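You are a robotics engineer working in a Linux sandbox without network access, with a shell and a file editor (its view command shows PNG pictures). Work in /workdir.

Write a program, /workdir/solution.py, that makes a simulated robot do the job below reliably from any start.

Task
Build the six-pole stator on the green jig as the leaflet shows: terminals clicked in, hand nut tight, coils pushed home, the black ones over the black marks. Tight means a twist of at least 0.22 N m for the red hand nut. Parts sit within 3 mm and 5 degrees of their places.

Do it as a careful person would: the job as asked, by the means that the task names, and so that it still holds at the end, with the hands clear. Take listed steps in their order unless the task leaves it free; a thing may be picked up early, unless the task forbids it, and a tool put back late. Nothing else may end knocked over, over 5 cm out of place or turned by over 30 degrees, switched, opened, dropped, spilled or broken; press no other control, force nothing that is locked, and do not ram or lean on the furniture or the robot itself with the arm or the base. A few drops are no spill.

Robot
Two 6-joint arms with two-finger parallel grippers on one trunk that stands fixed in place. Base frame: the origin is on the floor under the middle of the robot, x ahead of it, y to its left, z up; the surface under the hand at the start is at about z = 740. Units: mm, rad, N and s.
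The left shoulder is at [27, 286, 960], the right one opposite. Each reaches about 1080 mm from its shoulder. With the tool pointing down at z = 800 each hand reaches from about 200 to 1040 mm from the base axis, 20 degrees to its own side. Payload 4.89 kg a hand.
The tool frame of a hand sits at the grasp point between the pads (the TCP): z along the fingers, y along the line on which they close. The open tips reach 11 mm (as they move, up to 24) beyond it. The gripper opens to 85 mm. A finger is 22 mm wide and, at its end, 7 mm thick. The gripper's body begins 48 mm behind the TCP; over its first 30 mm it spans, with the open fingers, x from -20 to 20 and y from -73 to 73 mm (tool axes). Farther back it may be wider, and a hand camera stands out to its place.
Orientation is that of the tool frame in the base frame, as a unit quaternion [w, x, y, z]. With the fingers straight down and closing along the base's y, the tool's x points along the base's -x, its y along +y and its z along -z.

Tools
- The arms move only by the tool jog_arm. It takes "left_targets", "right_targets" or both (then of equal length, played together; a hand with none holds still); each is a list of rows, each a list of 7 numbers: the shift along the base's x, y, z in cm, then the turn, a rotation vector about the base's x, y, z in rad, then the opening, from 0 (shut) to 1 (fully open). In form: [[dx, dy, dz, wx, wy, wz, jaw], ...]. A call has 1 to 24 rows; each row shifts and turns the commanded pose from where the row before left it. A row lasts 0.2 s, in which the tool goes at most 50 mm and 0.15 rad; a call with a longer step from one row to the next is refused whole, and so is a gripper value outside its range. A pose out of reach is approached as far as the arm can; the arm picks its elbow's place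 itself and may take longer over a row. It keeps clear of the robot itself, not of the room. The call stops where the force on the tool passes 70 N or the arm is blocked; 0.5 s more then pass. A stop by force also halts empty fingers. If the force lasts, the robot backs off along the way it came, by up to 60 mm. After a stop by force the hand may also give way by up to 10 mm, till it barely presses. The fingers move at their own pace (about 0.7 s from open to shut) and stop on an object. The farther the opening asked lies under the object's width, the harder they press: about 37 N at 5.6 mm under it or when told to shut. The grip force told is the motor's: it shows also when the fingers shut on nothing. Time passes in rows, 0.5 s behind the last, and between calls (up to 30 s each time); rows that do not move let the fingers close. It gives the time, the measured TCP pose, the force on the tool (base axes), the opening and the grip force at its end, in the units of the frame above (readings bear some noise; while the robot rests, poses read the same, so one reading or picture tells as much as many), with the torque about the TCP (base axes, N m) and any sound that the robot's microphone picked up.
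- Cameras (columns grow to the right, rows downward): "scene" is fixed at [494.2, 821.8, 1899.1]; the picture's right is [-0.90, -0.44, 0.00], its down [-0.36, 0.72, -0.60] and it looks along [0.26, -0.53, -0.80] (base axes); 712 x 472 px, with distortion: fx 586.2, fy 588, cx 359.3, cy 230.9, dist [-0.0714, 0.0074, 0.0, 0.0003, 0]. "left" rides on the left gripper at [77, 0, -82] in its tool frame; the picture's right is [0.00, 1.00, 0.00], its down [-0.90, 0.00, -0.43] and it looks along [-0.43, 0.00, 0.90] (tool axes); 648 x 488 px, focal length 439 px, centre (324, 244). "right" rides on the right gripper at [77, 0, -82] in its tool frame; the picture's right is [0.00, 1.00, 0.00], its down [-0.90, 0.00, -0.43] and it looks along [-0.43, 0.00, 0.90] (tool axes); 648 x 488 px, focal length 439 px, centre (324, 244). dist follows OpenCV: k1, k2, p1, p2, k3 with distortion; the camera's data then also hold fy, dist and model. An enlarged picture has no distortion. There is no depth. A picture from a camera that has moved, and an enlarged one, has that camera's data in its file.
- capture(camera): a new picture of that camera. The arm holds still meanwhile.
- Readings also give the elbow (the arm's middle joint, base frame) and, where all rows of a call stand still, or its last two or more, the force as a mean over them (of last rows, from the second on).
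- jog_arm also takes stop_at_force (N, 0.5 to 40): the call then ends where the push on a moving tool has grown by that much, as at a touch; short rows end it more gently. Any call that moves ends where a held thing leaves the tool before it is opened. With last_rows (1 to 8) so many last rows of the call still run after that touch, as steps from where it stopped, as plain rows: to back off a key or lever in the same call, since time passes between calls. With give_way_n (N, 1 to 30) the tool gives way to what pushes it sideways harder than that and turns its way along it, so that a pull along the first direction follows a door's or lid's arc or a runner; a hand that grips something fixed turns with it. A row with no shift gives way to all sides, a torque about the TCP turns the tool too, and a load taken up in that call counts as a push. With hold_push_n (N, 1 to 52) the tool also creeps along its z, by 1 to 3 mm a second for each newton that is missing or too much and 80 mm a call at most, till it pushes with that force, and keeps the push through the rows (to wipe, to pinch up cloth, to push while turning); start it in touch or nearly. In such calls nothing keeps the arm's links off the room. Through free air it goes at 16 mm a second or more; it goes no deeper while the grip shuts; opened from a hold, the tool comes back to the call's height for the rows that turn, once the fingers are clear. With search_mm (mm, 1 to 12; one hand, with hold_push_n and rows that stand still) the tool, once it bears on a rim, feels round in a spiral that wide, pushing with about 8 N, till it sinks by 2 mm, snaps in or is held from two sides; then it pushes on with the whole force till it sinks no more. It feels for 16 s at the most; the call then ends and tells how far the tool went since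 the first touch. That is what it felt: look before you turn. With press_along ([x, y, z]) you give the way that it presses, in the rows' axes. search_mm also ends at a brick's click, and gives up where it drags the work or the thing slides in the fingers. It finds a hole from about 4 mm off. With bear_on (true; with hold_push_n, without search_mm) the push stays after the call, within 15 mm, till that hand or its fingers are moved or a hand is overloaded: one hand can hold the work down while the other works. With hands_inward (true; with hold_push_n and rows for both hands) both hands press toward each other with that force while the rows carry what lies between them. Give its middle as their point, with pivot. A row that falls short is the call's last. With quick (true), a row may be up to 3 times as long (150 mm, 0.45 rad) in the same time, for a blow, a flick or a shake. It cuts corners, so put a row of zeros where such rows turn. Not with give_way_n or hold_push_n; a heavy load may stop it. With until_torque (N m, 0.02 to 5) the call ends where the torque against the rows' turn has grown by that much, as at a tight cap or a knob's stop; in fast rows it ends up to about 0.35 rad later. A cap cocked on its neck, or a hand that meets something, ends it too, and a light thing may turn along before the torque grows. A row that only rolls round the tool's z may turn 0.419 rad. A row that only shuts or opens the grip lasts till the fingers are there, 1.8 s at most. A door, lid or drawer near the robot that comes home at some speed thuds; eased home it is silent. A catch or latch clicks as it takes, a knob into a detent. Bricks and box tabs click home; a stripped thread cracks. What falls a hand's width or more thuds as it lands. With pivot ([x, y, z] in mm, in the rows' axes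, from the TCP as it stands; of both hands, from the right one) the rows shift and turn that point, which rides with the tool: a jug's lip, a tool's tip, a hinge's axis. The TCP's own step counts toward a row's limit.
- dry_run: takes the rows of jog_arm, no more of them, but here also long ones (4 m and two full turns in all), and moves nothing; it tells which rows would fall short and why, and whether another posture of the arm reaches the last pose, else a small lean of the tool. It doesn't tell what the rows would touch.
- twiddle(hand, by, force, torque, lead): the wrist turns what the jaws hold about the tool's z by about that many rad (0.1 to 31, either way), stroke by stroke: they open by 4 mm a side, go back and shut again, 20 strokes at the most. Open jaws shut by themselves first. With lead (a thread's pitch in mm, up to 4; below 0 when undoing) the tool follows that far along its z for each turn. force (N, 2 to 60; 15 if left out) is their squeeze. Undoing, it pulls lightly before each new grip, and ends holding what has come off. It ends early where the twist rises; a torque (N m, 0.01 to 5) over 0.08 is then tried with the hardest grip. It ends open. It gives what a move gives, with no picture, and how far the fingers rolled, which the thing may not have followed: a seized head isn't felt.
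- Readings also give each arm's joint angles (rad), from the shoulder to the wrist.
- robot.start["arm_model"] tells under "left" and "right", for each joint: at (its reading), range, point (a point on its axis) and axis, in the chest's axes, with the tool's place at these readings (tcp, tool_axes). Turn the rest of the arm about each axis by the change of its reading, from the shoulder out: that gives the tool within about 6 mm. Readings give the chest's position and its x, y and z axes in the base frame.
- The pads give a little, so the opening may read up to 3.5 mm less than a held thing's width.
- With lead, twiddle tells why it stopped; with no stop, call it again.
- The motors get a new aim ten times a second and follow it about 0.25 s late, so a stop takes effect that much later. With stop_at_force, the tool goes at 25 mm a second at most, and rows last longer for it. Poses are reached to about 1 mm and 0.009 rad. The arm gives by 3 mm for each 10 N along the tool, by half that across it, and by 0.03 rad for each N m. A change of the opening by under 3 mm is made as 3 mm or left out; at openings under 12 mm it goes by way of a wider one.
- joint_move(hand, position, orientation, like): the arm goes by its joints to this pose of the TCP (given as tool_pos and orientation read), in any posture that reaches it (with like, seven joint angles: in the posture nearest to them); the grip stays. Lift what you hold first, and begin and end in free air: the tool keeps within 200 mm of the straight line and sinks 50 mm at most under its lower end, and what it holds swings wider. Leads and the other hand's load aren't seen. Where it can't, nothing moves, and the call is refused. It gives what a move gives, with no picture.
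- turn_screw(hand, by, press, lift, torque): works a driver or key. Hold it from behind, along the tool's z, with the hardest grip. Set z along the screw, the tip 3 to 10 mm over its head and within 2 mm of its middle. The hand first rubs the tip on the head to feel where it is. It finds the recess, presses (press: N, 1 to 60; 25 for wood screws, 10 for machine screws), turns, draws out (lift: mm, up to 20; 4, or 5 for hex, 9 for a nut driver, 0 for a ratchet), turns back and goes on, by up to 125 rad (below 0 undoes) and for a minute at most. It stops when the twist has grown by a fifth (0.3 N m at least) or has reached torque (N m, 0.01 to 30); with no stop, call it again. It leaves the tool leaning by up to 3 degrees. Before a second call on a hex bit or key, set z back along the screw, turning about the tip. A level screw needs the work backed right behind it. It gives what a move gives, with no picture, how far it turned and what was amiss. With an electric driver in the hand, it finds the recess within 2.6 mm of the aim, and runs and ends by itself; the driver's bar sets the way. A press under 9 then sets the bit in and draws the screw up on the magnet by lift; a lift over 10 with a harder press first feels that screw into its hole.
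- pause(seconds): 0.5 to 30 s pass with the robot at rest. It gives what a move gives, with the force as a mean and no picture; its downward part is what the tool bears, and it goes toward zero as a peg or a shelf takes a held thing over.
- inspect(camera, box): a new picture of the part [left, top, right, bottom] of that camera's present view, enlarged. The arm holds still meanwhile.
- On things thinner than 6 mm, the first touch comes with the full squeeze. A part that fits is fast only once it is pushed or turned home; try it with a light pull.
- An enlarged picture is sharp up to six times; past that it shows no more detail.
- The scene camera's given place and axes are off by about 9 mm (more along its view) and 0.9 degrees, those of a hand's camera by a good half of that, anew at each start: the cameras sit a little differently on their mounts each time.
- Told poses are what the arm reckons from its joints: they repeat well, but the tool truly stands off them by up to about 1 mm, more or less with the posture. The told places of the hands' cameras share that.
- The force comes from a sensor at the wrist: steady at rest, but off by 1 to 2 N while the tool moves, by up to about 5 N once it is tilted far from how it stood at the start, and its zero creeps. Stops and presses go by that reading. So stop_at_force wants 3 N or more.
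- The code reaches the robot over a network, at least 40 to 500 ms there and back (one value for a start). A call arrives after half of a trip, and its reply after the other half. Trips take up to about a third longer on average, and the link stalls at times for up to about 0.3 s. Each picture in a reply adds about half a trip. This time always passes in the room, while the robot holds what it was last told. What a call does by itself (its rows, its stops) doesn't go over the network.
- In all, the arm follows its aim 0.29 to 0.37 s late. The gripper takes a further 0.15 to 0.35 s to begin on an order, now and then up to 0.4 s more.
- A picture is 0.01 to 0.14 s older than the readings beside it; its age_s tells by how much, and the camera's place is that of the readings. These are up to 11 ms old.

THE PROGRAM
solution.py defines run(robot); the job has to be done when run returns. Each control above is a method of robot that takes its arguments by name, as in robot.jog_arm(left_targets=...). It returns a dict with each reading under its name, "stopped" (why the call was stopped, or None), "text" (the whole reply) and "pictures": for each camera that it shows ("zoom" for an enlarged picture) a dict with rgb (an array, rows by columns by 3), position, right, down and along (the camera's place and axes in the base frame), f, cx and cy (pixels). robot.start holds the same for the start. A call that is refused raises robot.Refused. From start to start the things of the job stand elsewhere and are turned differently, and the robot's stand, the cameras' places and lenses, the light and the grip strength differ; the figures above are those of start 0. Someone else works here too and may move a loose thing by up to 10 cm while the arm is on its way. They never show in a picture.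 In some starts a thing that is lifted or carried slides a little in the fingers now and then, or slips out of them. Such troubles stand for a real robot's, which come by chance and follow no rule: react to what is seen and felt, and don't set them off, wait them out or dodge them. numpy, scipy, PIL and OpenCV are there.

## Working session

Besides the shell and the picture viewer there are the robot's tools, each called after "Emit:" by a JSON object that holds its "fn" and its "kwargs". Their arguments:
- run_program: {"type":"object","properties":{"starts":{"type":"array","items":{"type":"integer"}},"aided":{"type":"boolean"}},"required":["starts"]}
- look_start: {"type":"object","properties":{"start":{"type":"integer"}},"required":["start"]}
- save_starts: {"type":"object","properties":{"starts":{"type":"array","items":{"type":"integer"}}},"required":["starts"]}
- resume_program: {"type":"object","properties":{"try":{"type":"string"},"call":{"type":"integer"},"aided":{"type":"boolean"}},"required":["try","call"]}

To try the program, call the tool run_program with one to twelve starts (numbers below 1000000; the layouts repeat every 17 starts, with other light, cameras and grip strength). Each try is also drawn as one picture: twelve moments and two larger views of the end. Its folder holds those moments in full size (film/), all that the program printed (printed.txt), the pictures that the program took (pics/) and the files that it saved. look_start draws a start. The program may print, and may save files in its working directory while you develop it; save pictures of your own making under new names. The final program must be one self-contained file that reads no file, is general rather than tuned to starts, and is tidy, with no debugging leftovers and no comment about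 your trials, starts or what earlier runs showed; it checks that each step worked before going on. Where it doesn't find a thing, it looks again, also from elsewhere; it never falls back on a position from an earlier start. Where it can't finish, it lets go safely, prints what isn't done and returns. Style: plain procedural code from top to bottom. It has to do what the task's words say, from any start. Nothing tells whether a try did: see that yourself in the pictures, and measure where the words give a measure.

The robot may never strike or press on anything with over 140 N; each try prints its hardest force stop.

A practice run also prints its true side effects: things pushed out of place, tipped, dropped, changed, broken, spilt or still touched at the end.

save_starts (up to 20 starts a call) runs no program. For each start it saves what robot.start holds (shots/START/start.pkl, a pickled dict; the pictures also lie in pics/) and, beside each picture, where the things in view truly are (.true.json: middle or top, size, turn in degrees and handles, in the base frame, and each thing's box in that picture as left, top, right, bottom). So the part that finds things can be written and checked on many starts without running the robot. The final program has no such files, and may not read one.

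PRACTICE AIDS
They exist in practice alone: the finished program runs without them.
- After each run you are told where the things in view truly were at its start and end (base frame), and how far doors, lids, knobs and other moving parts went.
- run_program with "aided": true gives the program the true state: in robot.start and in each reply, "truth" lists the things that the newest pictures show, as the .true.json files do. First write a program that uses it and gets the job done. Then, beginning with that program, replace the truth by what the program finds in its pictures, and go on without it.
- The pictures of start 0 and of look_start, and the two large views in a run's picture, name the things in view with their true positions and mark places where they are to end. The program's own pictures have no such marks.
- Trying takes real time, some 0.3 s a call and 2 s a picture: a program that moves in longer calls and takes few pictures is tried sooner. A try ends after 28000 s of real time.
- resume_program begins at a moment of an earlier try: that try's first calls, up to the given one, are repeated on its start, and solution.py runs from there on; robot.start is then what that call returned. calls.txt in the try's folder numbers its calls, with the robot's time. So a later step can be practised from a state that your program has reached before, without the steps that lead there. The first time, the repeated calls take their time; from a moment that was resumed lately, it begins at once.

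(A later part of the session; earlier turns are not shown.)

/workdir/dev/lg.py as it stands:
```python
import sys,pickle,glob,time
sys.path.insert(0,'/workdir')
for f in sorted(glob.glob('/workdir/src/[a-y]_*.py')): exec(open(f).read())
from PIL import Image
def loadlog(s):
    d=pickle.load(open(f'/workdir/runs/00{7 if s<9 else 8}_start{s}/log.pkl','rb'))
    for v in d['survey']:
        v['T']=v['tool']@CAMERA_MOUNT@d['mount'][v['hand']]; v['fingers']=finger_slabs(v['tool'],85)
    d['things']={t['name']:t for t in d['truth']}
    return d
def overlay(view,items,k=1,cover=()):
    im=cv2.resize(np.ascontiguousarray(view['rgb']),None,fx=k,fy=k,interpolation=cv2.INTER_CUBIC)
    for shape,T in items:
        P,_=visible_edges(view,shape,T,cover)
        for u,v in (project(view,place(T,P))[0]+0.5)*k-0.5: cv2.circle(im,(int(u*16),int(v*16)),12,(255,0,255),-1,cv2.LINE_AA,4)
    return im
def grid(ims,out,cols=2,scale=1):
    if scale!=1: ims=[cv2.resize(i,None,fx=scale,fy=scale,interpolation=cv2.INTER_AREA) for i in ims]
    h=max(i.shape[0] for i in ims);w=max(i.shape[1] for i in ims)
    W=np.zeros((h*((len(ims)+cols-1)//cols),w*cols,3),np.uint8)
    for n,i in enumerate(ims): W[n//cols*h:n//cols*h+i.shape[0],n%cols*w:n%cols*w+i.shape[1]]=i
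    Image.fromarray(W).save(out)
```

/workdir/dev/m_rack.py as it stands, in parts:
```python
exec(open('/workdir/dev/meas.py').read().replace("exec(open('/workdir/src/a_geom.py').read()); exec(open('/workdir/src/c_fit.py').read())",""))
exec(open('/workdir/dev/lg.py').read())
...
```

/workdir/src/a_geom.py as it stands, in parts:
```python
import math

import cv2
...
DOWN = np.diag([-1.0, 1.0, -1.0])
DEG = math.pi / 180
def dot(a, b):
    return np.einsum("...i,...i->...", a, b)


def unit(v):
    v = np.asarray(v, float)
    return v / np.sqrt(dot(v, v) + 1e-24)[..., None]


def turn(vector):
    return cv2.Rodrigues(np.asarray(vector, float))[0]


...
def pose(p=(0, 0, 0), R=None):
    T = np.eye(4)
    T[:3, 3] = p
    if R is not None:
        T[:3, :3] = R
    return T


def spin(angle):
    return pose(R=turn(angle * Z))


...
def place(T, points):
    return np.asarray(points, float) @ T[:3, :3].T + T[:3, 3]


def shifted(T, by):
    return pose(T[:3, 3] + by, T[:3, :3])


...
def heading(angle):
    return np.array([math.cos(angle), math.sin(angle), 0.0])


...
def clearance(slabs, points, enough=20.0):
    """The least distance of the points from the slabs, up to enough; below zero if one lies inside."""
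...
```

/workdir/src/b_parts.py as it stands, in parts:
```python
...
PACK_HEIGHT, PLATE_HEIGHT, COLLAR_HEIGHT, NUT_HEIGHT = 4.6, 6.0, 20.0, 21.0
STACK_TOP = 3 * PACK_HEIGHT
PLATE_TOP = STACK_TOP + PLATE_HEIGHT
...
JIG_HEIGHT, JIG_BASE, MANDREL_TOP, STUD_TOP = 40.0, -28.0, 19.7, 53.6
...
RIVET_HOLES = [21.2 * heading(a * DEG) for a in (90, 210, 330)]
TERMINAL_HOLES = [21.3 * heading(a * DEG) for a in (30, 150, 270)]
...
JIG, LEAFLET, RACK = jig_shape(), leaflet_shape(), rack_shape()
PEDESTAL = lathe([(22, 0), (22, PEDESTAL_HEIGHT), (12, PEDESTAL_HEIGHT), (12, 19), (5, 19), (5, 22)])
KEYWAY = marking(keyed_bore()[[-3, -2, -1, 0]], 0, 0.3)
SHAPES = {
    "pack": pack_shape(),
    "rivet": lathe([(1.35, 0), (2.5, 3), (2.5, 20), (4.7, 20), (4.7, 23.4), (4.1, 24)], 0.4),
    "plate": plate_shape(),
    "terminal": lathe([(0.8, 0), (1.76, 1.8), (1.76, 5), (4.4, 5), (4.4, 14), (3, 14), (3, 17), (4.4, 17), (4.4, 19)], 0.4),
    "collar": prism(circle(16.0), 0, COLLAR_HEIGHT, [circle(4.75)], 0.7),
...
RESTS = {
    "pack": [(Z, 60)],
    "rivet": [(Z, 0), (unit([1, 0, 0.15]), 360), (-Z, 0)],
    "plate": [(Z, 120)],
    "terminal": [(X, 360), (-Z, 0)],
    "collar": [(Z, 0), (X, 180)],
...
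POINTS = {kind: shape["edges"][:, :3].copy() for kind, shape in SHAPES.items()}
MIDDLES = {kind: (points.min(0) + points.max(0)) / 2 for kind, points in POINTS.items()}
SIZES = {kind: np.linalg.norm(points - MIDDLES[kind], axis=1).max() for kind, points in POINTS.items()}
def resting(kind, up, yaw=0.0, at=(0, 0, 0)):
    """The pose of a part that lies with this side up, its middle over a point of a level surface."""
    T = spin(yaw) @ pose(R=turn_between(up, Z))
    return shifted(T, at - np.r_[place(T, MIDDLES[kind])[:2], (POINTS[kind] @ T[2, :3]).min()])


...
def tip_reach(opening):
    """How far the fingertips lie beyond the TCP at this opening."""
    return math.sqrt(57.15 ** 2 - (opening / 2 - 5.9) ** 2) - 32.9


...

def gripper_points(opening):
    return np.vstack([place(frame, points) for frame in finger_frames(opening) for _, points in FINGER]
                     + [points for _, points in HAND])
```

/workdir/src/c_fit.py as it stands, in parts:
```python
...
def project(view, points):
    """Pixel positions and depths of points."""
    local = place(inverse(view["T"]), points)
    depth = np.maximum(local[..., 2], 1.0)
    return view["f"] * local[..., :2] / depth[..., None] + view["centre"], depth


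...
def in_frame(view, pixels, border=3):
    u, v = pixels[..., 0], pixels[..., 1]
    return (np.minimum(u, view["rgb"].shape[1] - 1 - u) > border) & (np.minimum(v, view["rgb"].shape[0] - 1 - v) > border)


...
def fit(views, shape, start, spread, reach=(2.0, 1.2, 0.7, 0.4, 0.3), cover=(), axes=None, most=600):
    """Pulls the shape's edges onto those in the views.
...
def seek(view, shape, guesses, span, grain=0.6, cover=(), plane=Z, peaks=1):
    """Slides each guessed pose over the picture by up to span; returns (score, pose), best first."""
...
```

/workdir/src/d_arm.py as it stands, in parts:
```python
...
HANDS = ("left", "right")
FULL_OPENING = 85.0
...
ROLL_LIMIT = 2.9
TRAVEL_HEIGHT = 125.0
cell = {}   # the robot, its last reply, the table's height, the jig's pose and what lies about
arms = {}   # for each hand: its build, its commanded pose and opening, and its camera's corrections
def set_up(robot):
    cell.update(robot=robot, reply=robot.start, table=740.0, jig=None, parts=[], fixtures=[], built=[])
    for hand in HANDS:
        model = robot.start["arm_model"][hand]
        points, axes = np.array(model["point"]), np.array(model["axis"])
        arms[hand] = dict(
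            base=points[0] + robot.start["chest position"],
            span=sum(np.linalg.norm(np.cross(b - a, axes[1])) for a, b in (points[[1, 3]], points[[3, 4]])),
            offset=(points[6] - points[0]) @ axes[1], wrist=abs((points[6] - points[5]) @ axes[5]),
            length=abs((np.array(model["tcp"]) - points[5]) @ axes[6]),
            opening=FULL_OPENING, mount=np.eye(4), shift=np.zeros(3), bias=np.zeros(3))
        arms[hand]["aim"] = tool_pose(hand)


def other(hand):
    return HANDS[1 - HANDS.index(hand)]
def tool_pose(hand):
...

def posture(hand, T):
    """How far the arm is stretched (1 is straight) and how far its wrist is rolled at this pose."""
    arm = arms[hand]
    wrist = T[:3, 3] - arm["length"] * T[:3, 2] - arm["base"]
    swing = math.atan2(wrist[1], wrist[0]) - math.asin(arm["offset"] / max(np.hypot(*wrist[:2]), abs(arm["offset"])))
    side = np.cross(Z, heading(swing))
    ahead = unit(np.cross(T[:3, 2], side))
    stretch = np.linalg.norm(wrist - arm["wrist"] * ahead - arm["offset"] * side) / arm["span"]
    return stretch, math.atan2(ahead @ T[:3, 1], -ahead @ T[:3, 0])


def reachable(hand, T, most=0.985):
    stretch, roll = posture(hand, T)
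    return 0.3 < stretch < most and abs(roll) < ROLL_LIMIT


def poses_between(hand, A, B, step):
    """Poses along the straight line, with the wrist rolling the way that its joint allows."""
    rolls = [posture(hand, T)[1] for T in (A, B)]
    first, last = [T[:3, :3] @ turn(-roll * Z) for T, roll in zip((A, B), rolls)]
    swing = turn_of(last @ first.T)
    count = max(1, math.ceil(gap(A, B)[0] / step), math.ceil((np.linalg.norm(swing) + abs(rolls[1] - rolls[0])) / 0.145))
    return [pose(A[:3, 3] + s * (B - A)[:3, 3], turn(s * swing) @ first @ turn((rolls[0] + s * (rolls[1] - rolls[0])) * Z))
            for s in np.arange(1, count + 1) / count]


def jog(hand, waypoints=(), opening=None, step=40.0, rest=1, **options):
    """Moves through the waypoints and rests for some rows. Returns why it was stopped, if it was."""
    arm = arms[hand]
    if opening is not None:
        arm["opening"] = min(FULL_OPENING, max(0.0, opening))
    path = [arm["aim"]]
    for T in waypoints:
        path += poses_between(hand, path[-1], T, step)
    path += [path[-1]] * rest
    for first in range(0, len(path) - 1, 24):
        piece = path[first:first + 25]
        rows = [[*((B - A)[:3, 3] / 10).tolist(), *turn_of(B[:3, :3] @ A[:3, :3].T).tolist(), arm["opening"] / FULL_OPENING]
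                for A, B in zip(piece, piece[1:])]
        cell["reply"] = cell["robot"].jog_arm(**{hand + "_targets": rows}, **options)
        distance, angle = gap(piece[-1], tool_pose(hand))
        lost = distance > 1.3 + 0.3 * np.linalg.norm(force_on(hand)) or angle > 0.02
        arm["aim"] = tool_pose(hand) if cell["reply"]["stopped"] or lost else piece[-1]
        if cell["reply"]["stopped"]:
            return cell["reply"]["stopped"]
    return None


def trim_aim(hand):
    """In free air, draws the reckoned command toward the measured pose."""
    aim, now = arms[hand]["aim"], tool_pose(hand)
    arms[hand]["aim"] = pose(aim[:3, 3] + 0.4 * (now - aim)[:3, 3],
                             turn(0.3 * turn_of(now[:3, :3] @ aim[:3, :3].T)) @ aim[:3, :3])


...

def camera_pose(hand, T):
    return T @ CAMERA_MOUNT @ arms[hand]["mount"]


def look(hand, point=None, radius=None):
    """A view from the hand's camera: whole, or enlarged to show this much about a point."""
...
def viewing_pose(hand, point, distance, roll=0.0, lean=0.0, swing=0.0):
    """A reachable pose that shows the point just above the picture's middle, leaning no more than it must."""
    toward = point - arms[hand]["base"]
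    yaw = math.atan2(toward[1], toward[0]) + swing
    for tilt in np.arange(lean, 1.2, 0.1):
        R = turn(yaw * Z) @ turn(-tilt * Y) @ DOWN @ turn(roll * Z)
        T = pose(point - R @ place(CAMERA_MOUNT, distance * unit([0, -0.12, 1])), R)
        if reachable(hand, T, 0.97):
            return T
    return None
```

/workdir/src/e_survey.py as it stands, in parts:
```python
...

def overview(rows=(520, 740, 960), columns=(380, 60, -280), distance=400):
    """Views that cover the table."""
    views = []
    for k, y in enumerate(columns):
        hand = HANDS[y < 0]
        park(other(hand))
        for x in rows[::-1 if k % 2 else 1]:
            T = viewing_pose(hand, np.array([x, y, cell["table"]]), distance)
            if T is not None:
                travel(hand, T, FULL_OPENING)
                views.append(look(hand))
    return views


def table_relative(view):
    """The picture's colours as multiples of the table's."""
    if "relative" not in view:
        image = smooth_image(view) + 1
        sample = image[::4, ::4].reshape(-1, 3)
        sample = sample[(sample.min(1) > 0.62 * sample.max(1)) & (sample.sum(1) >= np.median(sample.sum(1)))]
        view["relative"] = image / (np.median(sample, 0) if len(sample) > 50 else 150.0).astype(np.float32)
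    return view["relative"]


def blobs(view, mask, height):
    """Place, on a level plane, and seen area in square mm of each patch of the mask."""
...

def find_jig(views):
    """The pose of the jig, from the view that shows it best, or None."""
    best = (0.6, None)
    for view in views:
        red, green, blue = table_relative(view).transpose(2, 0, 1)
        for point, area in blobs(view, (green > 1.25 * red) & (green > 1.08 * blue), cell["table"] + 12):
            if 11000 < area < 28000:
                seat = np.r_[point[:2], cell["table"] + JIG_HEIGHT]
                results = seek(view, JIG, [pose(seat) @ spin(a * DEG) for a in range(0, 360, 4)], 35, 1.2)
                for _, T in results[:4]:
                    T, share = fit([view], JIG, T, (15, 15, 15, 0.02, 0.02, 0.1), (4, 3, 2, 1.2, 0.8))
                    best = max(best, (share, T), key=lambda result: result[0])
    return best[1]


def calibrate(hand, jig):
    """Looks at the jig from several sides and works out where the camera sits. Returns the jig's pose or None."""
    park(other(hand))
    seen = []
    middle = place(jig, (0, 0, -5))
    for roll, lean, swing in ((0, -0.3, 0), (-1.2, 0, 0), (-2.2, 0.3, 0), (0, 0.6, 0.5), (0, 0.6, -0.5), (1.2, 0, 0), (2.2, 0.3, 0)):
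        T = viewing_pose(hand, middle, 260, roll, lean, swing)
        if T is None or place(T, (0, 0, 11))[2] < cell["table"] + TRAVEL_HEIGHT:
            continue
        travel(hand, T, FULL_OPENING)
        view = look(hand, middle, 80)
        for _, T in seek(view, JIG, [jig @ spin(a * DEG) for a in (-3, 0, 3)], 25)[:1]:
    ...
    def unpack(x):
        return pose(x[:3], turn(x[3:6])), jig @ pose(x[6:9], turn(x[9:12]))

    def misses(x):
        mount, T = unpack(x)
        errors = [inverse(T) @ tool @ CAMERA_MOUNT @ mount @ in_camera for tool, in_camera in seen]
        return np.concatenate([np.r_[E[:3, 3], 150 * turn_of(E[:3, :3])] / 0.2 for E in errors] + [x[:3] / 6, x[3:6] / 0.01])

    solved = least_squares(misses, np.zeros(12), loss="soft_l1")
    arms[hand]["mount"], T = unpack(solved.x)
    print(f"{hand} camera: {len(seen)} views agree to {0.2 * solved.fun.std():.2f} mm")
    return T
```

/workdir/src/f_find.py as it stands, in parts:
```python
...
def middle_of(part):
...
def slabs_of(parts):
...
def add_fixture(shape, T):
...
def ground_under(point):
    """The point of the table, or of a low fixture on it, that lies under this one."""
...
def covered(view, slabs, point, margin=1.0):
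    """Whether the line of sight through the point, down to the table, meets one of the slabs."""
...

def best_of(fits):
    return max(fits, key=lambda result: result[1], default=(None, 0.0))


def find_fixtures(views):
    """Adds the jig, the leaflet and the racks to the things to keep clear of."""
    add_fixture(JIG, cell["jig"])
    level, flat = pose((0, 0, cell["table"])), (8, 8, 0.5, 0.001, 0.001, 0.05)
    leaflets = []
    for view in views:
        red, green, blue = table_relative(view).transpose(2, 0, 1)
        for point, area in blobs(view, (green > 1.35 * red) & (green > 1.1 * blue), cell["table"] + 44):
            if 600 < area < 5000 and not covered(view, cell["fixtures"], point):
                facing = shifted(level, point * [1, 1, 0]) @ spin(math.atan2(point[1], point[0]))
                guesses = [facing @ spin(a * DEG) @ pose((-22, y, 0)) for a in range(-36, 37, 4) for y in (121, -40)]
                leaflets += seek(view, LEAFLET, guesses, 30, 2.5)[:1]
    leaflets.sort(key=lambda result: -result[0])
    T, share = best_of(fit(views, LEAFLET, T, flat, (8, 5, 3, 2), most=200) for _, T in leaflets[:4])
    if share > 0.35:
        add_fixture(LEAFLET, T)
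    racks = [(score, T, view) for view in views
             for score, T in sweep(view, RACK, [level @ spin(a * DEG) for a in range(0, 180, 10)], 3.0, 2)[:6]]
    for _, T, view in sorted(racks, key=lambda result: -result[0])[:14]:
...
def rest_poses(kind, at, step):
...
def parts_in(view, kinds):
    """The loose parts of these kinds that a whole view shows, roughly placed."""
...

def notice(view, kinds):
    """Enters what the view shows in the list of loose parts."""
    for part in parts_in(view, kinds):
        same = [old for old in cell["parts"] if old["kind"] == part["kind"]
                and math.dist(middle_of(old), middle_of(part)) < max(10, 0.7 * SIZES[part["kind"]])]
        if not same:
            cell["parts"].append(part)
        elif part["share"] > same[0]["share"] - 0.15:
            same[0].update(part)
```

View /tmp/a.png

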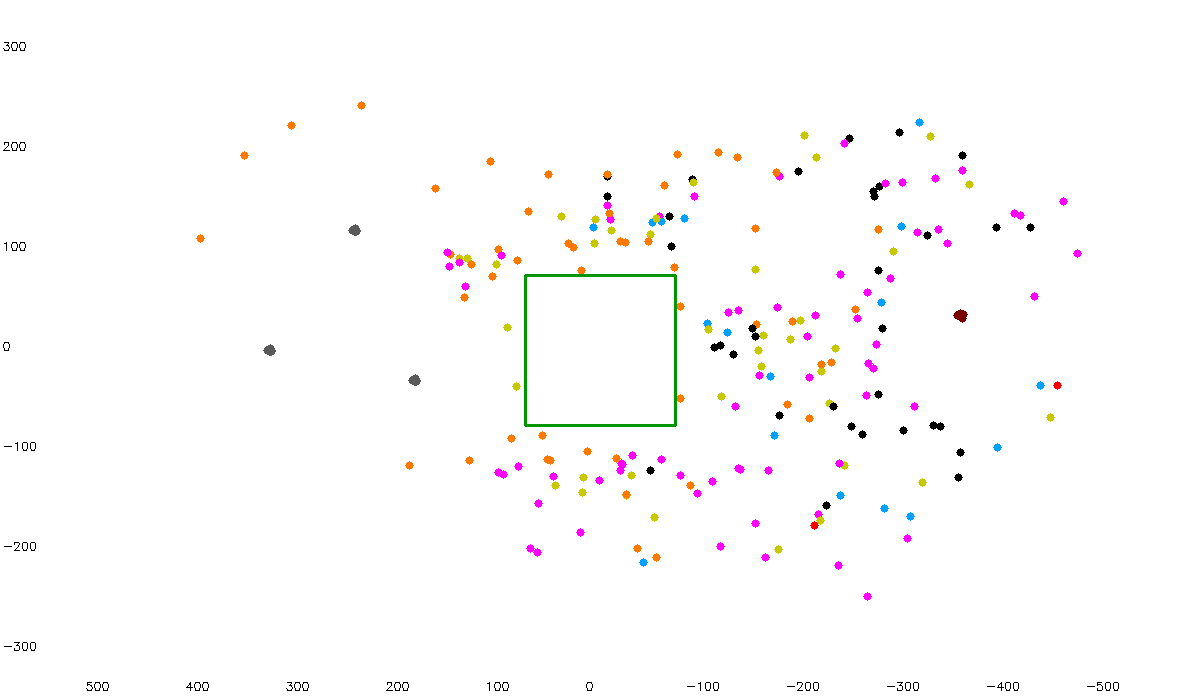

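```bash
cd /workdir && python3 - <<'E'
p='src/d_arm.py'; s=open(p).read()
i=s.index("def posture("); j=s.index("def poses_between")
s=s[:i]+'''def posture(hand, T):
    """How far the arm is stretched (1 is straight) and how far its wrist is rolled at one pose or many."""
    arm = arms[hand]
    wrist = T[..., :3, 3] - arm["length"] * T[..., :3, 2] - arm["base"]
    swing = np.arctan2(wrist[..., 1], wrist[..., 0]) - np.arcsin(
        arm["offset"] / np.maximum(np.hypot(wrist[..., 0], wrist[..., 1]), abs(arm["offset"])))
    side = np.stack([-np.sin(swing), np.cos(swing), 0 * swing], -1)
    ahead = unit(np.cross(T[..., :3, 2], side))
    stretch = np.linalg.norm(wrist - arm["wrist"] * ahead - arm["offset"] * side, axis=-1) / arm["span"]
    return stretch, np.arctan2(dot(ahead, T[..., :3, 1]), -dot(ahead, T[..., :3, 0]))


def reachable(hand, T, most=0.985):
    stretch, roll = posture(hand, T)
    return (stretch > 0.3) & (stretch < most) & (np.abs(roll) < ROLL_LIMIT)


'''+s[j:]
i=s.index("def trim_aim"); j=s.index("def camera_pose")
s=s[:i]+'''def move_by(hand, by, step=10.0, **options):
    return jog(hand, [shifted(arms[hand]["aim"], by)], step=step, **options)


def set_opening(hand, opening):
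    return jog(hand, opening=opening, rest=1)


def sync(hand):
    """In free air, takes the measured pose as the one that further moves start from."""
    arms[hand]["aim"] = tool_pose(hand)


def lifted(T, height):
    """The pose, raised if need be until the fingertips are this far over the table."""
    return shifted(T, max(0.0, cell["table"] + height - place(T, (0, 0, 24))[2]) * Z)


def room_at(T, opening=FULL_OPENING):
    return clearance(cell["fixtures"], place(T, gripper_points(opening)))


def travel(hand, T, opening=None, height=TRAVEL_HEIGHT, step=40.0):
    """Goes up, across and down to a pose in free air, by a detour if a fixture stands in the way."""
    if not arms[other(hand)]["parked"] and not arms[other(hand)]["busy"]:
        park(other(hand))
    arms[hand]["parked"] = False
    start, end = lifted(arms[hand]["aim"], height), lifted(T, height)
    way = [start, end]
    if min(room_at(P) for P in poses_between(hand, start, end, 40.0)[::2]) < min(12, room_at(start) - 1, room_at(end) - 1):
        way = [start, shifted(start, -90 * X), shifted(end, -90 * X), end]
    stopped = jog(hand, way + [T], opening, step, rest=2)
    sync(hand)
    return stopped


def park(hand):
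    T = pose((430, math.copysign(480, arms[hand]["base"][1]), cell["table"] + 270), DOWN)
    start = lifted(arms[hand]["aim"], TRAVEL_HEIGHT + 30)
    jog(hand, [start, shifted(start, -60 * unit((start[:3, 3] - arms[hand]["base"]) * [1, 1, 0])), T])
    sync(hand)
    arms[hand]["parked"] = True


'''+s[j:]
s=s.replace("opening=FULL_OPENING, mount=np.eye(4), shift=np.zeros(3), bias=np.zeros(3))","opening=FULL_OPENING, mount=np.eye(4), shift=np.zeros(3), bias=np.zeros(3), parked=False, busy=False)")
s=s.replace('''    for T in waypoints:
        path += poses_between(hand, path[-1], T, step)
''','''    for T in waypoints:
        if not np.allclose(path[-1], T):
            path += poses_between(hand, path[-1], T, step)
''')
s=s.replace('''        if reachable(hand, T, 0.97):
            return T''','''        if reachable(hand, T, 0.97) and room_at(T) > 12:
            return T''')
s=s.replace('''        cell["reply"] = cell["robot"].jog_arm(**{hand + "_targets": rows}, **options)
''','''        cell["reply"] = cell["robot"].jog_arm(**{hand + "_targets": rows}, **options)
        cell["heard"] += cell["reply"]["text"].lower().count("click")
''')
s=s.replace("parts=[], fixtures=[], built=[])","parts=[], fixtures=[], built=[], heard=0)")
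open(p,'w').write(s)

p='src/e_survey.py'; s=open(p).read()
i=s.index("def overview"); j=s.index("def table_relative")
s=s[:i]+'''def nearer_hand(point):
    return min(HANDS, key=lambda hand: math.dist(arms[hand]["base"], point))


def view_from_above(point, distance=390.0, lean=0.0, swing=0.0):
    """A whole view of this point, or None if no hand can take one."""
    for hand in (nearer_hand(point), other(nearer_hand(point))):
        T = viewing_pose(hand, point, distance, 0.0, lean, swing)
        if T is not None:
            travel(hand, T, FULL_OPENING)
            return look(hand)
    return None


def overview(shift=(0, 0), lean=0.0):
    """Views that cover the table about the jig."""
    middle = np.r_[cell["jig"][:2, 3] + shift, cell["table"]]
    spots = [(x * side, y) for y, side in ((300, 1), (70, -1), (-150, 1), (-370, -1)) for x in (-125, 125)]
    return [view for view in (view_from_above(middle + (x, y, 0), lean=lean) for x, y in spots) if view]


'''+s[j:]
i=s.index("def find_jig"); j=s.index("def calibrate")
s=s[:i]+'''def best_of(fits):
    return max(fits, key=lambda result: result[1], default=(None, 0.0))


def find_jig():
    """Looks over the table until it sees the jig. Returns its rough pose, or None."""
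    for x, y in ((700, 100), (780, 200), (620, 0), (780, -100), (600, 300), (600, -280), (800, 420), (800, -380), (450, 0)):
        view = view_from_above(np.array([x, y, cell["table"]]), 430)
        if view is None:
            continue
        red, green, blue = table_relative(view).transpose(2, 0, 1)
        for point, area in blobs(view, (green > 1.25 * red) & (green > 1.08 * blue), cell["table"] + 12):
            if 11000 < area < 28000:
                seat = np.r_[point[:2], cell["table"] + JIG_HEIGHT]
                results = seek(view, JIG, [pose(seat) @ spin(a * DEG) for a in range(0, 360, 4)], 35, 1.2)
                T, share = best_of(fit([view], JIG, T, (15, 15, 15, 0.02, 0.02, 0.1), (4, 3, 2, 1.2, 0.8)) for _, T in results[:4])
                if share > 0.6:
                    return T
    return None


'''+s[j:]
s=s.replace("    park(other(hand))\n    seen = []","    seen = []")
s=s.replace('''    solved = least_squares(misses, np.zeros(12), loss="soft_l1")
    arms[hand]["mount"], T = unpack(solved.x)
    print(f"{hand} camera: {len(seen)} views agree to {0.2 * solved.fun.std():.2f} mm")
    return T
''','''    solved = least_squares(misses, np.zeros(12), loss="soft_l1")
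    solved = least_squares(misses, solved.x, loss="cauchy", f_scale=2.0)
    arms[hand]["mount"], T = unpack(solved.x)
    return T


def locate_jig():
    """Finds the jig and makes both arms agree on its place."""
    rough = find_jig()
    by_right = None if rough is None else calibrate("right", rough)
    by_left = None if by_right is None else calibrate("left", rough)
    if by_left is None:
        return False
    cell["jig"] = pose(by_left[:3, 3]) @ spin(math.atan2(by_left[1, 0], by_left[0, 0]))
    cell["table"] = by_left[2, 3] - JIG_HEIGHT
    arms["right"]["shift"] = (by_left - by_right)[:3, 3]
    return True
''')
open(p,'w').write(s)

p='src/f_find.py'; s=open(p).read()
s=s.replace('''def best_of(fits):
    return max(fits, key=lambda result: result[1], default=(None, 0.0))


''','')
i=s.index("def notice")
s=s[:i]+'''def overlap(a, b):
    if math.dist(middle_of(a)[:2], middle_of(b)[:2]) < max(9, 0.55 * SIZES[a["kind"]], 0.55 * SIZES[b["kind"]]):
        return True
    return clearance(slabs_of([a]), place(b["T"], POINTS[b["kind"]][::5]), 1.0) < -2.0


def merit(part):
    """A large shape that fits is surer than a small one."""
    return part["share"] + 0.2 * math.log(SIZES[part["kind"]])


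def notice(view, kinds):
    """Enters what the view shows in the list of loose parts, and comes to doubt what it should show but doesn't."""
    for part in parts_in(view, kinds):
        rivals = [old for old in cell["parts"] if overlap(old, part)]
        if all(merit(part) > merit(old) - 0.15 * (old["kind"] == part["kind"]) for old in rivals):
            forget(*rivals)
            cell["parts"].append(part)
        for old in rivals:
            if old["kind"] == part["kind"]:
                old["seen"] = view
    for old in list(cell["parts"]):
        if old["seen"] is not view and in_plain_sight(view, middle_of(old), SIZES[old["kind"]]):
            old["share"] -= 0.2
            if old["share"] < 0.35:
                forget(old)


def in_plain_sight(view, point, size):
    pixel, depth = project(view, point)
    return depth < 450 and in_frame(view, pixel, 20 + size * view["f"] / depth) and not covered(view, view["fingers"], point, 10)


def forget(*parts):
    cell["parts"] = [part for part in cell["parts"] if not any(part is gone for gone in parts)]


def survey():
    views = overview()
    find_fixtures(views)
    for view in views:
        notice(view, SHAPES)
    for part in cell["parts"]:
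        if part["kind"] in ("pack", "plate"):
            add_fixture(PEDESTAL, pose(np.r_[part["T"][:2, 3], cell["table"]]))


# ----------------------------------------------------------------------------
# Close looks.
# ----------------------------------------------------------------------------

def keyed(views, kind, T):
    """Of the turns that look alike, the one that has the keyway where the views show it."""
    if kind not in ("pack", "plate"):
        return T
    top = pose((0, 0, POINTS[kind][:, 2].max()))
    turns = [T @ spin(a * DEG) for a in range(0, 360, RESTS[kind][0][1])]
    return max(turns, key=lambda P: fit(views, KEYWAY, P @ top, [0.05] * 3 + [0.001] * 3, (0.3,))[1])


def examine(part):
    """Looks at a part from two sides. Returns it with its true pose, or None if it isn't there."""
    kind, point = part["kind"], middle_of(part)
    hand = "left" if kind != "terminal" and reachable("left", pose(point, DOWN), 0.96) else nearer_hand(point)
    T = viewing_pose(hand, point, 235)
    if T is None:
        return None
    travel(hand, T, FULL_OPENING)
    notice(look(hand), SHAPES)
    near = [old for old in cell["parts"] if old["kind"] == kind and math.dist(middle_of(old), point) < 30]
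    if not near:
        return None
    part = min(near, key=lambda old: math.dist(middle_of(old), point))
    point, size = middle_of(part), SIZES[kind]
    views = [look(hand, point, size + 8)]
    for swing in (0.6, -0.6, 0.0):
        T = viewing_pose(hand, point, 235, 0.0, 0.45, swing * (1 if hand == "left" else -1))
        if T is not None:
            travel(hand, T)
            views.append(look(hand, point, size + 8))
            break
    forget(part)
    cover = slabs_of(cell["built"] + [old for old in cell["parts"] if old["share"] > 0.7])
    at = np.r_[point[:2], part["T"][2, 3]] if kind in ("pack", "plate") else ground_under(point)
    results = seek(views[0], SHAPES[kind], rest_poses(kind, at, 4 if kind == "pack" else 10), 9, size / 25, cover)
    reach = np.array([size / 8 + 1.5, 2.0, 1.2, 0.7, 0.4, 0.3])
    fits = []
    for _, T in results[:4]:
        T = fit(views[:1], SHAPES[kind], T, (2, 2, 0.5, 0.02, 0.02, 0.1), reach[2:], cover, most=300)[0]
        fits.append(fit(views, SHAPES[kind], triangulated(views, kind, T, cover), (2, 2, 2, 0.1, 0.1, 0.1), reach[2:], cover))
    T, share = best_of(fits)
    if share < 0.55:
        return None
    part = dict(kind=kind, T=keyed(views, kind, T), share=1.0, seen=None)
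    cell["parts"].append(part)
    return part


def triangulated(views, kind, T, cover):
    """Slides the pose along the first view's line of sight to where the last view shows the part too."""
    ray = unit(place(T, MIDDLES[kind]) - views[0]["T"][:3, 3])
    guesses = [shifted(T, ray * d) for d in np.arange(-16, 17, 1.0)]
    results = seek(views[-1], SHAPES[kind], guesses, 0.5, 0.7, cover) if len(views) > 1 else []
    return results[0][1] if results else T
'''
open(p,'w').write(s)
E
cat > src/g_plan.py <<'E'


# ----------------------------------------------------------------------------
# Choosing how to hold a part. A grip is the tool's pose in the part's frame.
# ----------------------------------------------------------------------------

def grips(uses, point, width, axes, approaches, asides, depths, cost=0.0):
    """Grips that close along the axes. Approach 0 comes from above; the tips pass the point by a depth."""
    family = []
    for axis in axes:
        for angle in approaches:
            along = turn(angle * DEG * axis) @ (-Z if abs(axis[2]) < 0.5 else -X)
            across = np.cross(axis, along)
            for aside in asides:
                for rank, depth in enumerate(depths):
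                    tcp = point + aside * across + (depth - tip_reach(width - 2)) * along
                    family.append(dict(uses=uses, G=pose(tcp, np.array([across, axis, along]).T), width=width,
                                       cost=cost + abs(aside) / 8 + rank / 2))
    return family


def headings(first, step):
    return [heading(a * DEG) for a in range(first, 360, step)]


def spins(step):
    return np.array([spin(a * DEG) for a in range(0, 360, step)])


ALL_ROUND, SLIGHT, SIDEWAYS = range(0, 360, 15), (0, 15, -15, 30, -30), range(45, 316, 15)
COIL_GRIPS = (grips("build shift", 0 * Z, 26.9, [Y], SLIGHT, [0], [4, -2])
              + grips("shift", 0 * Z, 26.9, [Y], ALL_ROUND, [0], [2, -3, -7], 0.5)
              + grips("shift", 0 * Z, 20.0, [X], ALL_ROUND, [0], [2, -3, -7], 0.5)
              + grips("shift", 0 * Z, 29.0, [Z], ALL_ROUND, [0], [2, -3], 1.0))
GRIPS = {
    "pack": grips("build shift", 2.3 * Z, 64.6, headings(30, 60), [0], [0], [3.0, 1.5]),
    "rivet": (grips("build shift", 22 * Z, 9.4, [Y], (*SLIGHT, 45, -45), [0, 5, -5], [3.5, 2.5])
              + grips("take", 22 * Z, 9.4, [Y], [0], [0], [3.5])
              + grips("give", 12 * Z, 5.0, [Y], (81.5, -81.5), [7, -7], [2.6, 2.0])
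              + grips("shift", 12 * Z, 5.0, [Y], SIDEWAYS, [0, 5, -5, 8, -8], [2.5, 1.6], 1.0)
              + grips("shift", 12 * Z, 24.0, [Z, -Z], (0, 15, 30), [0, 7, -7], [2.0], 2.5)),
    "plate": (grips("build shift", 3 * Z, 55.0, headings(0, 15), [0], [0], [2.2])
              + grips("shift", 3 * Z, 55.0, headings(0, 30), SLIGHT[1:], [7, -7], [1.2], 1.0)),
    "terminal": (grips("build take", 15 * Z, 8.8, [Y], [0], [0], [4.0])
                 + grips("give", -1.8 * Z, 8.8, [Y], (90, -90), [0], [3.6, 2.8])
                 + grips("shift", 9.5 * Z, 8.8, [Y], SIDEWAYS, [0, 4, -4, 8, -8], [3.6, 2.8, 2.0])
                 + grips("shift", 9.5 * Z, 19.0, [Z, -Z], (0, 15, 30), [0, 7.5, -7.5], [3.0, 2.0], 1.5)),
    "collar": (grips("build shift", 14 * Z, 32.0, [Y], SLIGHT, [0], [4, 1])
               + grips("shift", 10 * Z, 32.0, [Y], ALL_ROUND, [0], [4, 1], 0.5)),
    "nut": (grips("build shift", 14 * Z, 35.4, [heading(30 * DEG)], [0], [0], [4, 1])
            + grips("shift", 14 * Z, 35.4, [heading(30 * DEG)], ALL_ROUND, [0], [5, 2], 0.5)),
    "black coil": COIL_GRIPS,
    "copper coil": COIL_GRIPS,
}

# The turns that leave a part as it was.
HALF_TURNS = np.array([np.eye(4)] + [pose(R=turn(math.pi * axis)) for axis in (X, Y, Z)])
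SYMMETRIES = {"pack": spins(360), "rivet": spins(15), "plate": spins(360), "terminal": spins(15), "collar": spins(15),
              "nut": spins(60), "black coil": HALF_TURNS, "copper coil": HALF_TURNS}

# The way in which a part comes to its seat, in the seat's frame, and how far short of it the fingers let go.
ENTRIES = {"pack": (Z, 2.0), "rivet": (Z, 9.0), "plate": (Z, 0.0), "terminal": (Z, 0.0), "collar": (Z, 6.0),
           "nut": (Z, 0.0), "black coil": (X, 7.0), "copper coil": (X, 7.0)}

# The sides up, best first, with which a part may be set down to be gripped anew.
SET_DOWN = {"pack": [Z], "rivet": [RESTS["rivet"][1][0]], "plate": [Z], "terminal": [X], "collar": [Z], "nut": [Z, Y],
            "black coil": [Z], "copper coil": [Z]}


def grips_for(kind, use):
    return sorted((grip for grip in GRIPS[kind] if use in grip["uses"]), key=lambda grip: grip["cost"])


def surroundings(part=None):
    """The slabs of what is fixed or built, and those of the other loose parts."""
    return cell["fixtures"] + slabs_of(cell["built"]), slabs_of([old for old in cell["parts"] if old is not part])


def opening_with_room(T, width, around, care):
    """An opening with which the gripper can come down to this pose and close there, and the room it leaves."""
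    fixed, loose = around
    for opening in (min(FULL_OPENING, width + 13), width + 6):
        wide = place(T, gripper_points(opening))
        points = np.vstack([place(T, gripper_points(width - 2)), wide, wide + 14 * Z, wide + 30 * Z])
        if points[:, 2].min() > cell["table"] + 0.4:
            room = min(clearance(fixed, points, 6.0) - 0.5, clearance(loose, points, 8.0) - care)
            if room > 0:
                return opening, room
    return None, 0.0


def suits(kind, grip):
    """Whether the fingers, as they close, meet the part at the grip's width and not before."""
    if "suits" not in grip:
        grip["suits"] = clearance(SHAPES[kind]["slabs"], place(grip["G"], gripper_points(grip["width"] + 1)), 1.0) > -0.3
    return grip["suits"]


def best_hold(hand, grip, poses, around, care, most=50 * DEG):
    """Of these poses of a part, the one at which the hand holds it best by this grip; None if there is none."""
    tools = poses @ grip["G"]
    tilt = np.arccos(np.clip(-tools[:, 2, 2], -1, 1))
    stretch, roll = posture(hand, tools)
    costs = tilt / (15 * DEG) + np.abs(roll) / 6 + np.maximum(stretch - 0.95, 0) * 25
    best = None
    for k in np.argsort(costs):
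        if best and costs[k] > best["cost"]:
            break
        if tilt[k] < most and 0.3 < stretch[k] < 0.985 and abs(roll[k]) < ROLL_LIMIT - 0.1:
            opening, room = opening_with_room(tools[k], grip["width"], around, care)
            cost = costs[k] + max(0.0, 3 - room) / 3 + (0.7 if opening and opening < grip["width"] + 8 else 0)
            if opening and (best is None or cost < best["cost"]):
                best = dict(hand=hand, grip=grip, T=poses[k], opening=opening, cost=cost)
    return best


def best_move(part, use, targets, care):
    """The best pair of holds that takes the part from where it is to one of the target poses, or None."""
    kind, around, best = part["kind"], surroundings(part), None
    for grip in grips_for(kind, use):
        for hand in HANDS:
            cost = grip["cost"] + 0.3 * (hand != "left")
            if (best is None or cost < best[0]) and suits(kind, grip):
                start = best_hold(hand, grip, part["T"] @ SYMMETRIES[kind], around, care)
                end = start and best_hold(hand, grip, targets, around, care)
                if end and (best is None or cost + start["cost"] + end["cost"] < best[0]):
                    best = (cost + start["cost"] + end["cost"], start, end)
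    return best and best[1:]


def release_poses(kind, seat):
    way, short = ENTRIES[kind]
    return seat @ pose(way * short) @ SYMMETRIES[kind]


def meeting_pose(giver, give, take):
    """Where a part is held for the handover: ahead of the robot, with both tools leaning down toward it."""
    a, b = give["G"][:3, 2], take["G"][:3, 2]
    up, leftward = -unit(a + b), unit(a - b) * (1 if giver == "right" else -1)
    return pose((cell["jig"][0, 3] - 170, 0, cell["table"] + 110), np.array([np.cross(leftward, up), leftward, up]))


def best_handover(part, seat, care):
    """Holds for one hand to pick the part up, and for the other to take it over and to seat it; or None."""
    kind, around, options = part["kind"], surroundings(part), []
    for giver in HANDS:
        for take in grips_for(kind, "take"):
            end = best_hold(other(giver), take, release_poses(kind, seat), around, care, 10 * DEG)
            for give in grips_for(kind, "give") if end else ():
                start = suits(kind, give) and best_hold(giver, give, part["T"] @ SYMMETRIES[kind], around, care, 25 * DEG)
                meeting = meeting_pose(giver, give, take)
                for turned_take in (take["G"], spin(math.pi) @ take["G"]) if start else ():
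                    if reachable(giver, meeting @ give["G"]) and reachable(other(giver), meeting @ turned_take):
                        camera_below = (meeting @ turned_take)[2, 0] < 0
                        cost = give["cost"] + start["cost"] + end["cost"] + 2 * camera_below + (giver == "left")
                        options.append((cost, start, dict(T=meeting, grip=dict(take, G=turned_take)), end))
    return min(options, key=lambda option: option[0])[1:] if options else None


def free_spot(part):
    """A clear spot of the table, before the jig, that both hands reach."""
    fixed, loose = surroundings(part)
    spots = [np.r_[cell["jig"][:2, 3] + (x, y), cell["table"]] for x in (-150, -180, -210) for y in range(-240, 121, 30)]
    spots = [spot for spot in spots if all(reachable(hand, pose(spot + 20 * Z, DOWN), 0.93) for hand in HANDS)]
    return max(spots, key=lambda spot: clearance(fixed + loose, spot[None] + 8 * Z, 85.0) - 0.05 * abs(spot[1]))


def best_shift(part, care):
    """Holds that set the part down at a free spot, if possible with its best side up; or None."""
    kind, spot = part["kind"], free_spot(part)
    for up in SET_DOWN[kind]:
        targets = np.concatenate([resting(kind, up, a * DEG, spot + 0.8 * Z) @ SYMMETRIES[kind] for a in range(0, 360, 30)])
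        holds = best_move(part, "shift", targets, care)
        if holds:
            return holds
    return None
E
python3 - <<'E'
p='/workdir/src/b_parts.py'; s=open(p).read()
s=s.replace('''def gripper_points(opening):
''','''@functools.lru_cache(maxsize=256)
def gripper_points(opening):
''')
open(p,'w').write(s)
p='/workdir/src/a_geom.py'; s=open(p).read()
s=s.replace("import math\n","import functools\nimport math\n",1)
open(p,'w').write(s)
E
cat > dev/t_plan.py <<'E'
exec(open('/workdir/dev/lg.py').read())
import types
np.set_printoptions(precision=0,suppress=True,linewidth=170)
N={'lamination pack':'pack','copper rivet':'rivet','terminal plate':'plate','clamp collar':'collar','brass terminal':'terminal','red hand nut':'nut'}
def desc(h):
    T=h['T']@h['grip']['G']; st,ro=posture(h['hand'],T)
    return f"{h['hand'][0]} t{math.degrees(math.acos(min(1,-T[2,2]))):.0f} w{h['grip']['width']:.0f}+{h['opening']-h['grip']['width']:.0f} c{h['cost']+h['grip']['cost']:.1f}"
for s in map(int,sys.argv[1:]):
    d=loadlog(s); things=list({(t['name'],tuple(t['centre'])):t for t in d['truth']}.values())
    set_up(types.SimpleNamespace(start=pickle.load(open(f'/workdir/shots/{s}/start.pkl','rb'))))
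    J=pose(np.r_[d['Jr'][:2,3].round(-1),780])@spin(-math.pi/2); cell.update(jig=J)
    add_fixture(JIG,J); add_fixture(LEAFLET,pose((J[0,3]+215,J[1,3]+10,740)))
    for xy in((160,85),(105,-150)): add_fixture(RACK,pose((J[0,3]+xy[0],J[1,3]+xy[1],740)))
    for t in things:
        k=N.get(t['name'],t['name']); up=X if t['tilt'] else Z
        T=resting(k,up,t['yaw']*DEG,np.r_[t['centre'][:2],t['foot_top_z'][0]])
        cell['parts'].append(dict(kind=k,T=T,share=1))
        if k in('pack','plate'): add_fixture(PEDESTAL,pose(np.r_[t['centre'][:2],740]))
    steps=[('pack',pose((0,0,k*PACK_HEIGHT))) for k in range(3)]+[('rivet',pose(h+(STACK_TOP-20)*Z)) for h in RIVET_HOLES]+[('plate',pose((0,0,STACK_TOP)))]
    steps+=[('terminal',pose(h+(PLATE_TOP-5)*Z)) for h in TERMINAL_HOLES]+[('collar',pose((0,0,PLATE_TOP))),('nut',pose((0,0,STUD_TOP)))]
    steps+=[(('black' if a%180==0 else 'copper')+' coil',spin(a*DEG)@pose((38,0,STACK_TOP/2))) for a in(0,180,60,120,240,300)]
    out=[]
    for k,S in steps:
        c=[p for p in cell['parts'] if p['kind']==k]; t0=time.time()
        if c:
            p=c[0]; r=best_move(p,'build',release_poses(k,J@S),2.0); how='D'
            if not r: r=best_handover(p,J@S,2.0); how='H'
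            if not r: r=best_shift(p,2.0); how='S'
            out.append(f"{k[:4]} {how} "+(desc(r[0])+' > '+desc(r[-1]) if r else 'NONE '+str(middle_of(p)))+(f' {time.time()-t0:.0f}s' if time.time()-t0>2 else ''))
            forget(p)
        cell['built'].append(dict(kind=k,T=J@S))
    print(s,J[:2,3],' | '.join(out))
E
OMP_NUM_THREADS=1 python3 dev/t_plan.py 0 7 12
```

```text
0 [820. 100.] pack D l t0 w65+13 c0.1 > l t0 w65+13 c0.0 | pack D l t0 w65+13 c0.0 > l t0 w65+13 c0.9 | pack D l t0 w65+13 c0.1 > l t0 w65+13 c0.8 | rive D l t0 w9+13 c0.6 > l t0 w9+13 c0.6 7s | rive D l t0 w9+13 c1.3 > l t0 w9+13 c0.7 13s | rive D l t30 w9+13 c2.0 > l t30 w9+13 c2.5 7s | plat S r t0 w55+13 c0.0 > r t0 w55+13 c0.0 | term H r t0 w9+13 c0.2 > l t0 w9+13 c0.1 | term H r t0 w9+13 c0.1 > l t0 w9+13 c0.1 | term S l t15 w9+13 c2.8 > l t15 w9+13 c2.5 | coll D l t0 w32+13 c0.4 > l t0 w32+13 c0.5 | nut D l t0 w35+13 c0.1 > l t0 w35+13 c0.0 | blac D r t0 w27+13 c0.3 > r t0 w27+13 c0.6 | blac S r t30 w20+13 c2.7 > r t30 w20+13 c2.5 | copp D l t0 w27+13 c0.1 > l t0 w27+13 c0.5 | copp D l t0 w27+13 c0.0 > l t0 w27+13 c0.6 | copp D l t0 w27+13 c0.1 > l t0 w27+13 c0.5 | copp D r t0 w27+13 c0.2 > r t0 w27+13 c0.5
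7 [820. 200.] pack D l t0 w65+13 c0.1 > l t0 w65+13 c0.1 | pack D l t0 w65+13 c0.0 > l t0 w65+13 c0.8 | pack D l t0 w65+13 c0.1 > l t0 w65+13 c0.8 | rive D l t0 w9+13 c0.6 > l t0 w9+13 c0.6 5s | rive D l t0 w9+13 c0.0 > l t0 w9+13 c0.7 5s | rive D l t15 w9+13 c1.2 > l t15 w9+13 c1.2 10s | plat S r t0 w55+13 c0.0 > r t0 w55+13 c0.0 | term H r t0 w9+13 c0.1 > l t0 w9+13 c0.1 | term S l t0 w9+13 c0.1 > l t0 w9+13 c0.0 | coll D l t0 w32+13 c0.0 > l t0 w32+13 c0.5 | blac D l t15 w27+13 c1.1 > l t15 w27+13 c1.3 | blac S r t0 w27+13 c0.8 > r t0 w27+13 c0.0 | copp S r t15 w27+13 c1.1 > r t15 w27+13 c1.0 | copp D l t0 w27+13 c0.1 > l t0 w27+13 c0.6 | copp D l t0 w27+13 c0.4 > l t0 w27+13 c0.6 | copp D l t0 w27+13 c0.2 > l t0 w27+13 c0.6
12 [770. 100.] pack D l t0 w65+13 c0.1 > l t0 w65+13 c0.0 | pack D l t0 w65+13 c0.0 > l t0 w65+13 c0.9 | pack D l t0 w65+13 c0.1 > l t0 w65+13 c0.8 | rive D l t0 w9+13 c0.6 > l t0 w9+13 c0.6 8s | rive D l t0 w9+13 c0.6 > l t0 w9+13 c0.7 11s | rive D l t0 w9+13 c0.0 > l t0 w9+13 c0.8 8s | plat D r t0 w55+13 c0.0 > r t0 w55+13 c1.0 | term S r t0 w19+13 c2.7 > r t0 w19+13 c2.0 9s | term H l t0 w9+13 c0.8 > r t0 w9+13 c0.7 | term H r t0 w9+13 c0.2 > l t0 w9+13 c0.0 | coll D l t15 w32+13 c1.0 > l t15 w32+13 c1.0 | nut D r t0 w35+13 c0.0 > r t0 w35+13 c0.2 | blac D l t0 w27+13 c0.1 > l t0 w27+13 c0.2 | blac D r t0 w27+13 c0.8 > r t0 w27+13 c1.0 | copp D r t0 w27+13 c0.1 > r t0 w27+13 c1.2 | copp D l t0 w27+13 c0.1 > l t0 w27+13 c0.6 | copp D r t0 w27+13 c0.1 > r t0 w27+13 c0.7 | copp D r t0 w27+13 c0.3 > r t0 w27+13 c0.5
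```

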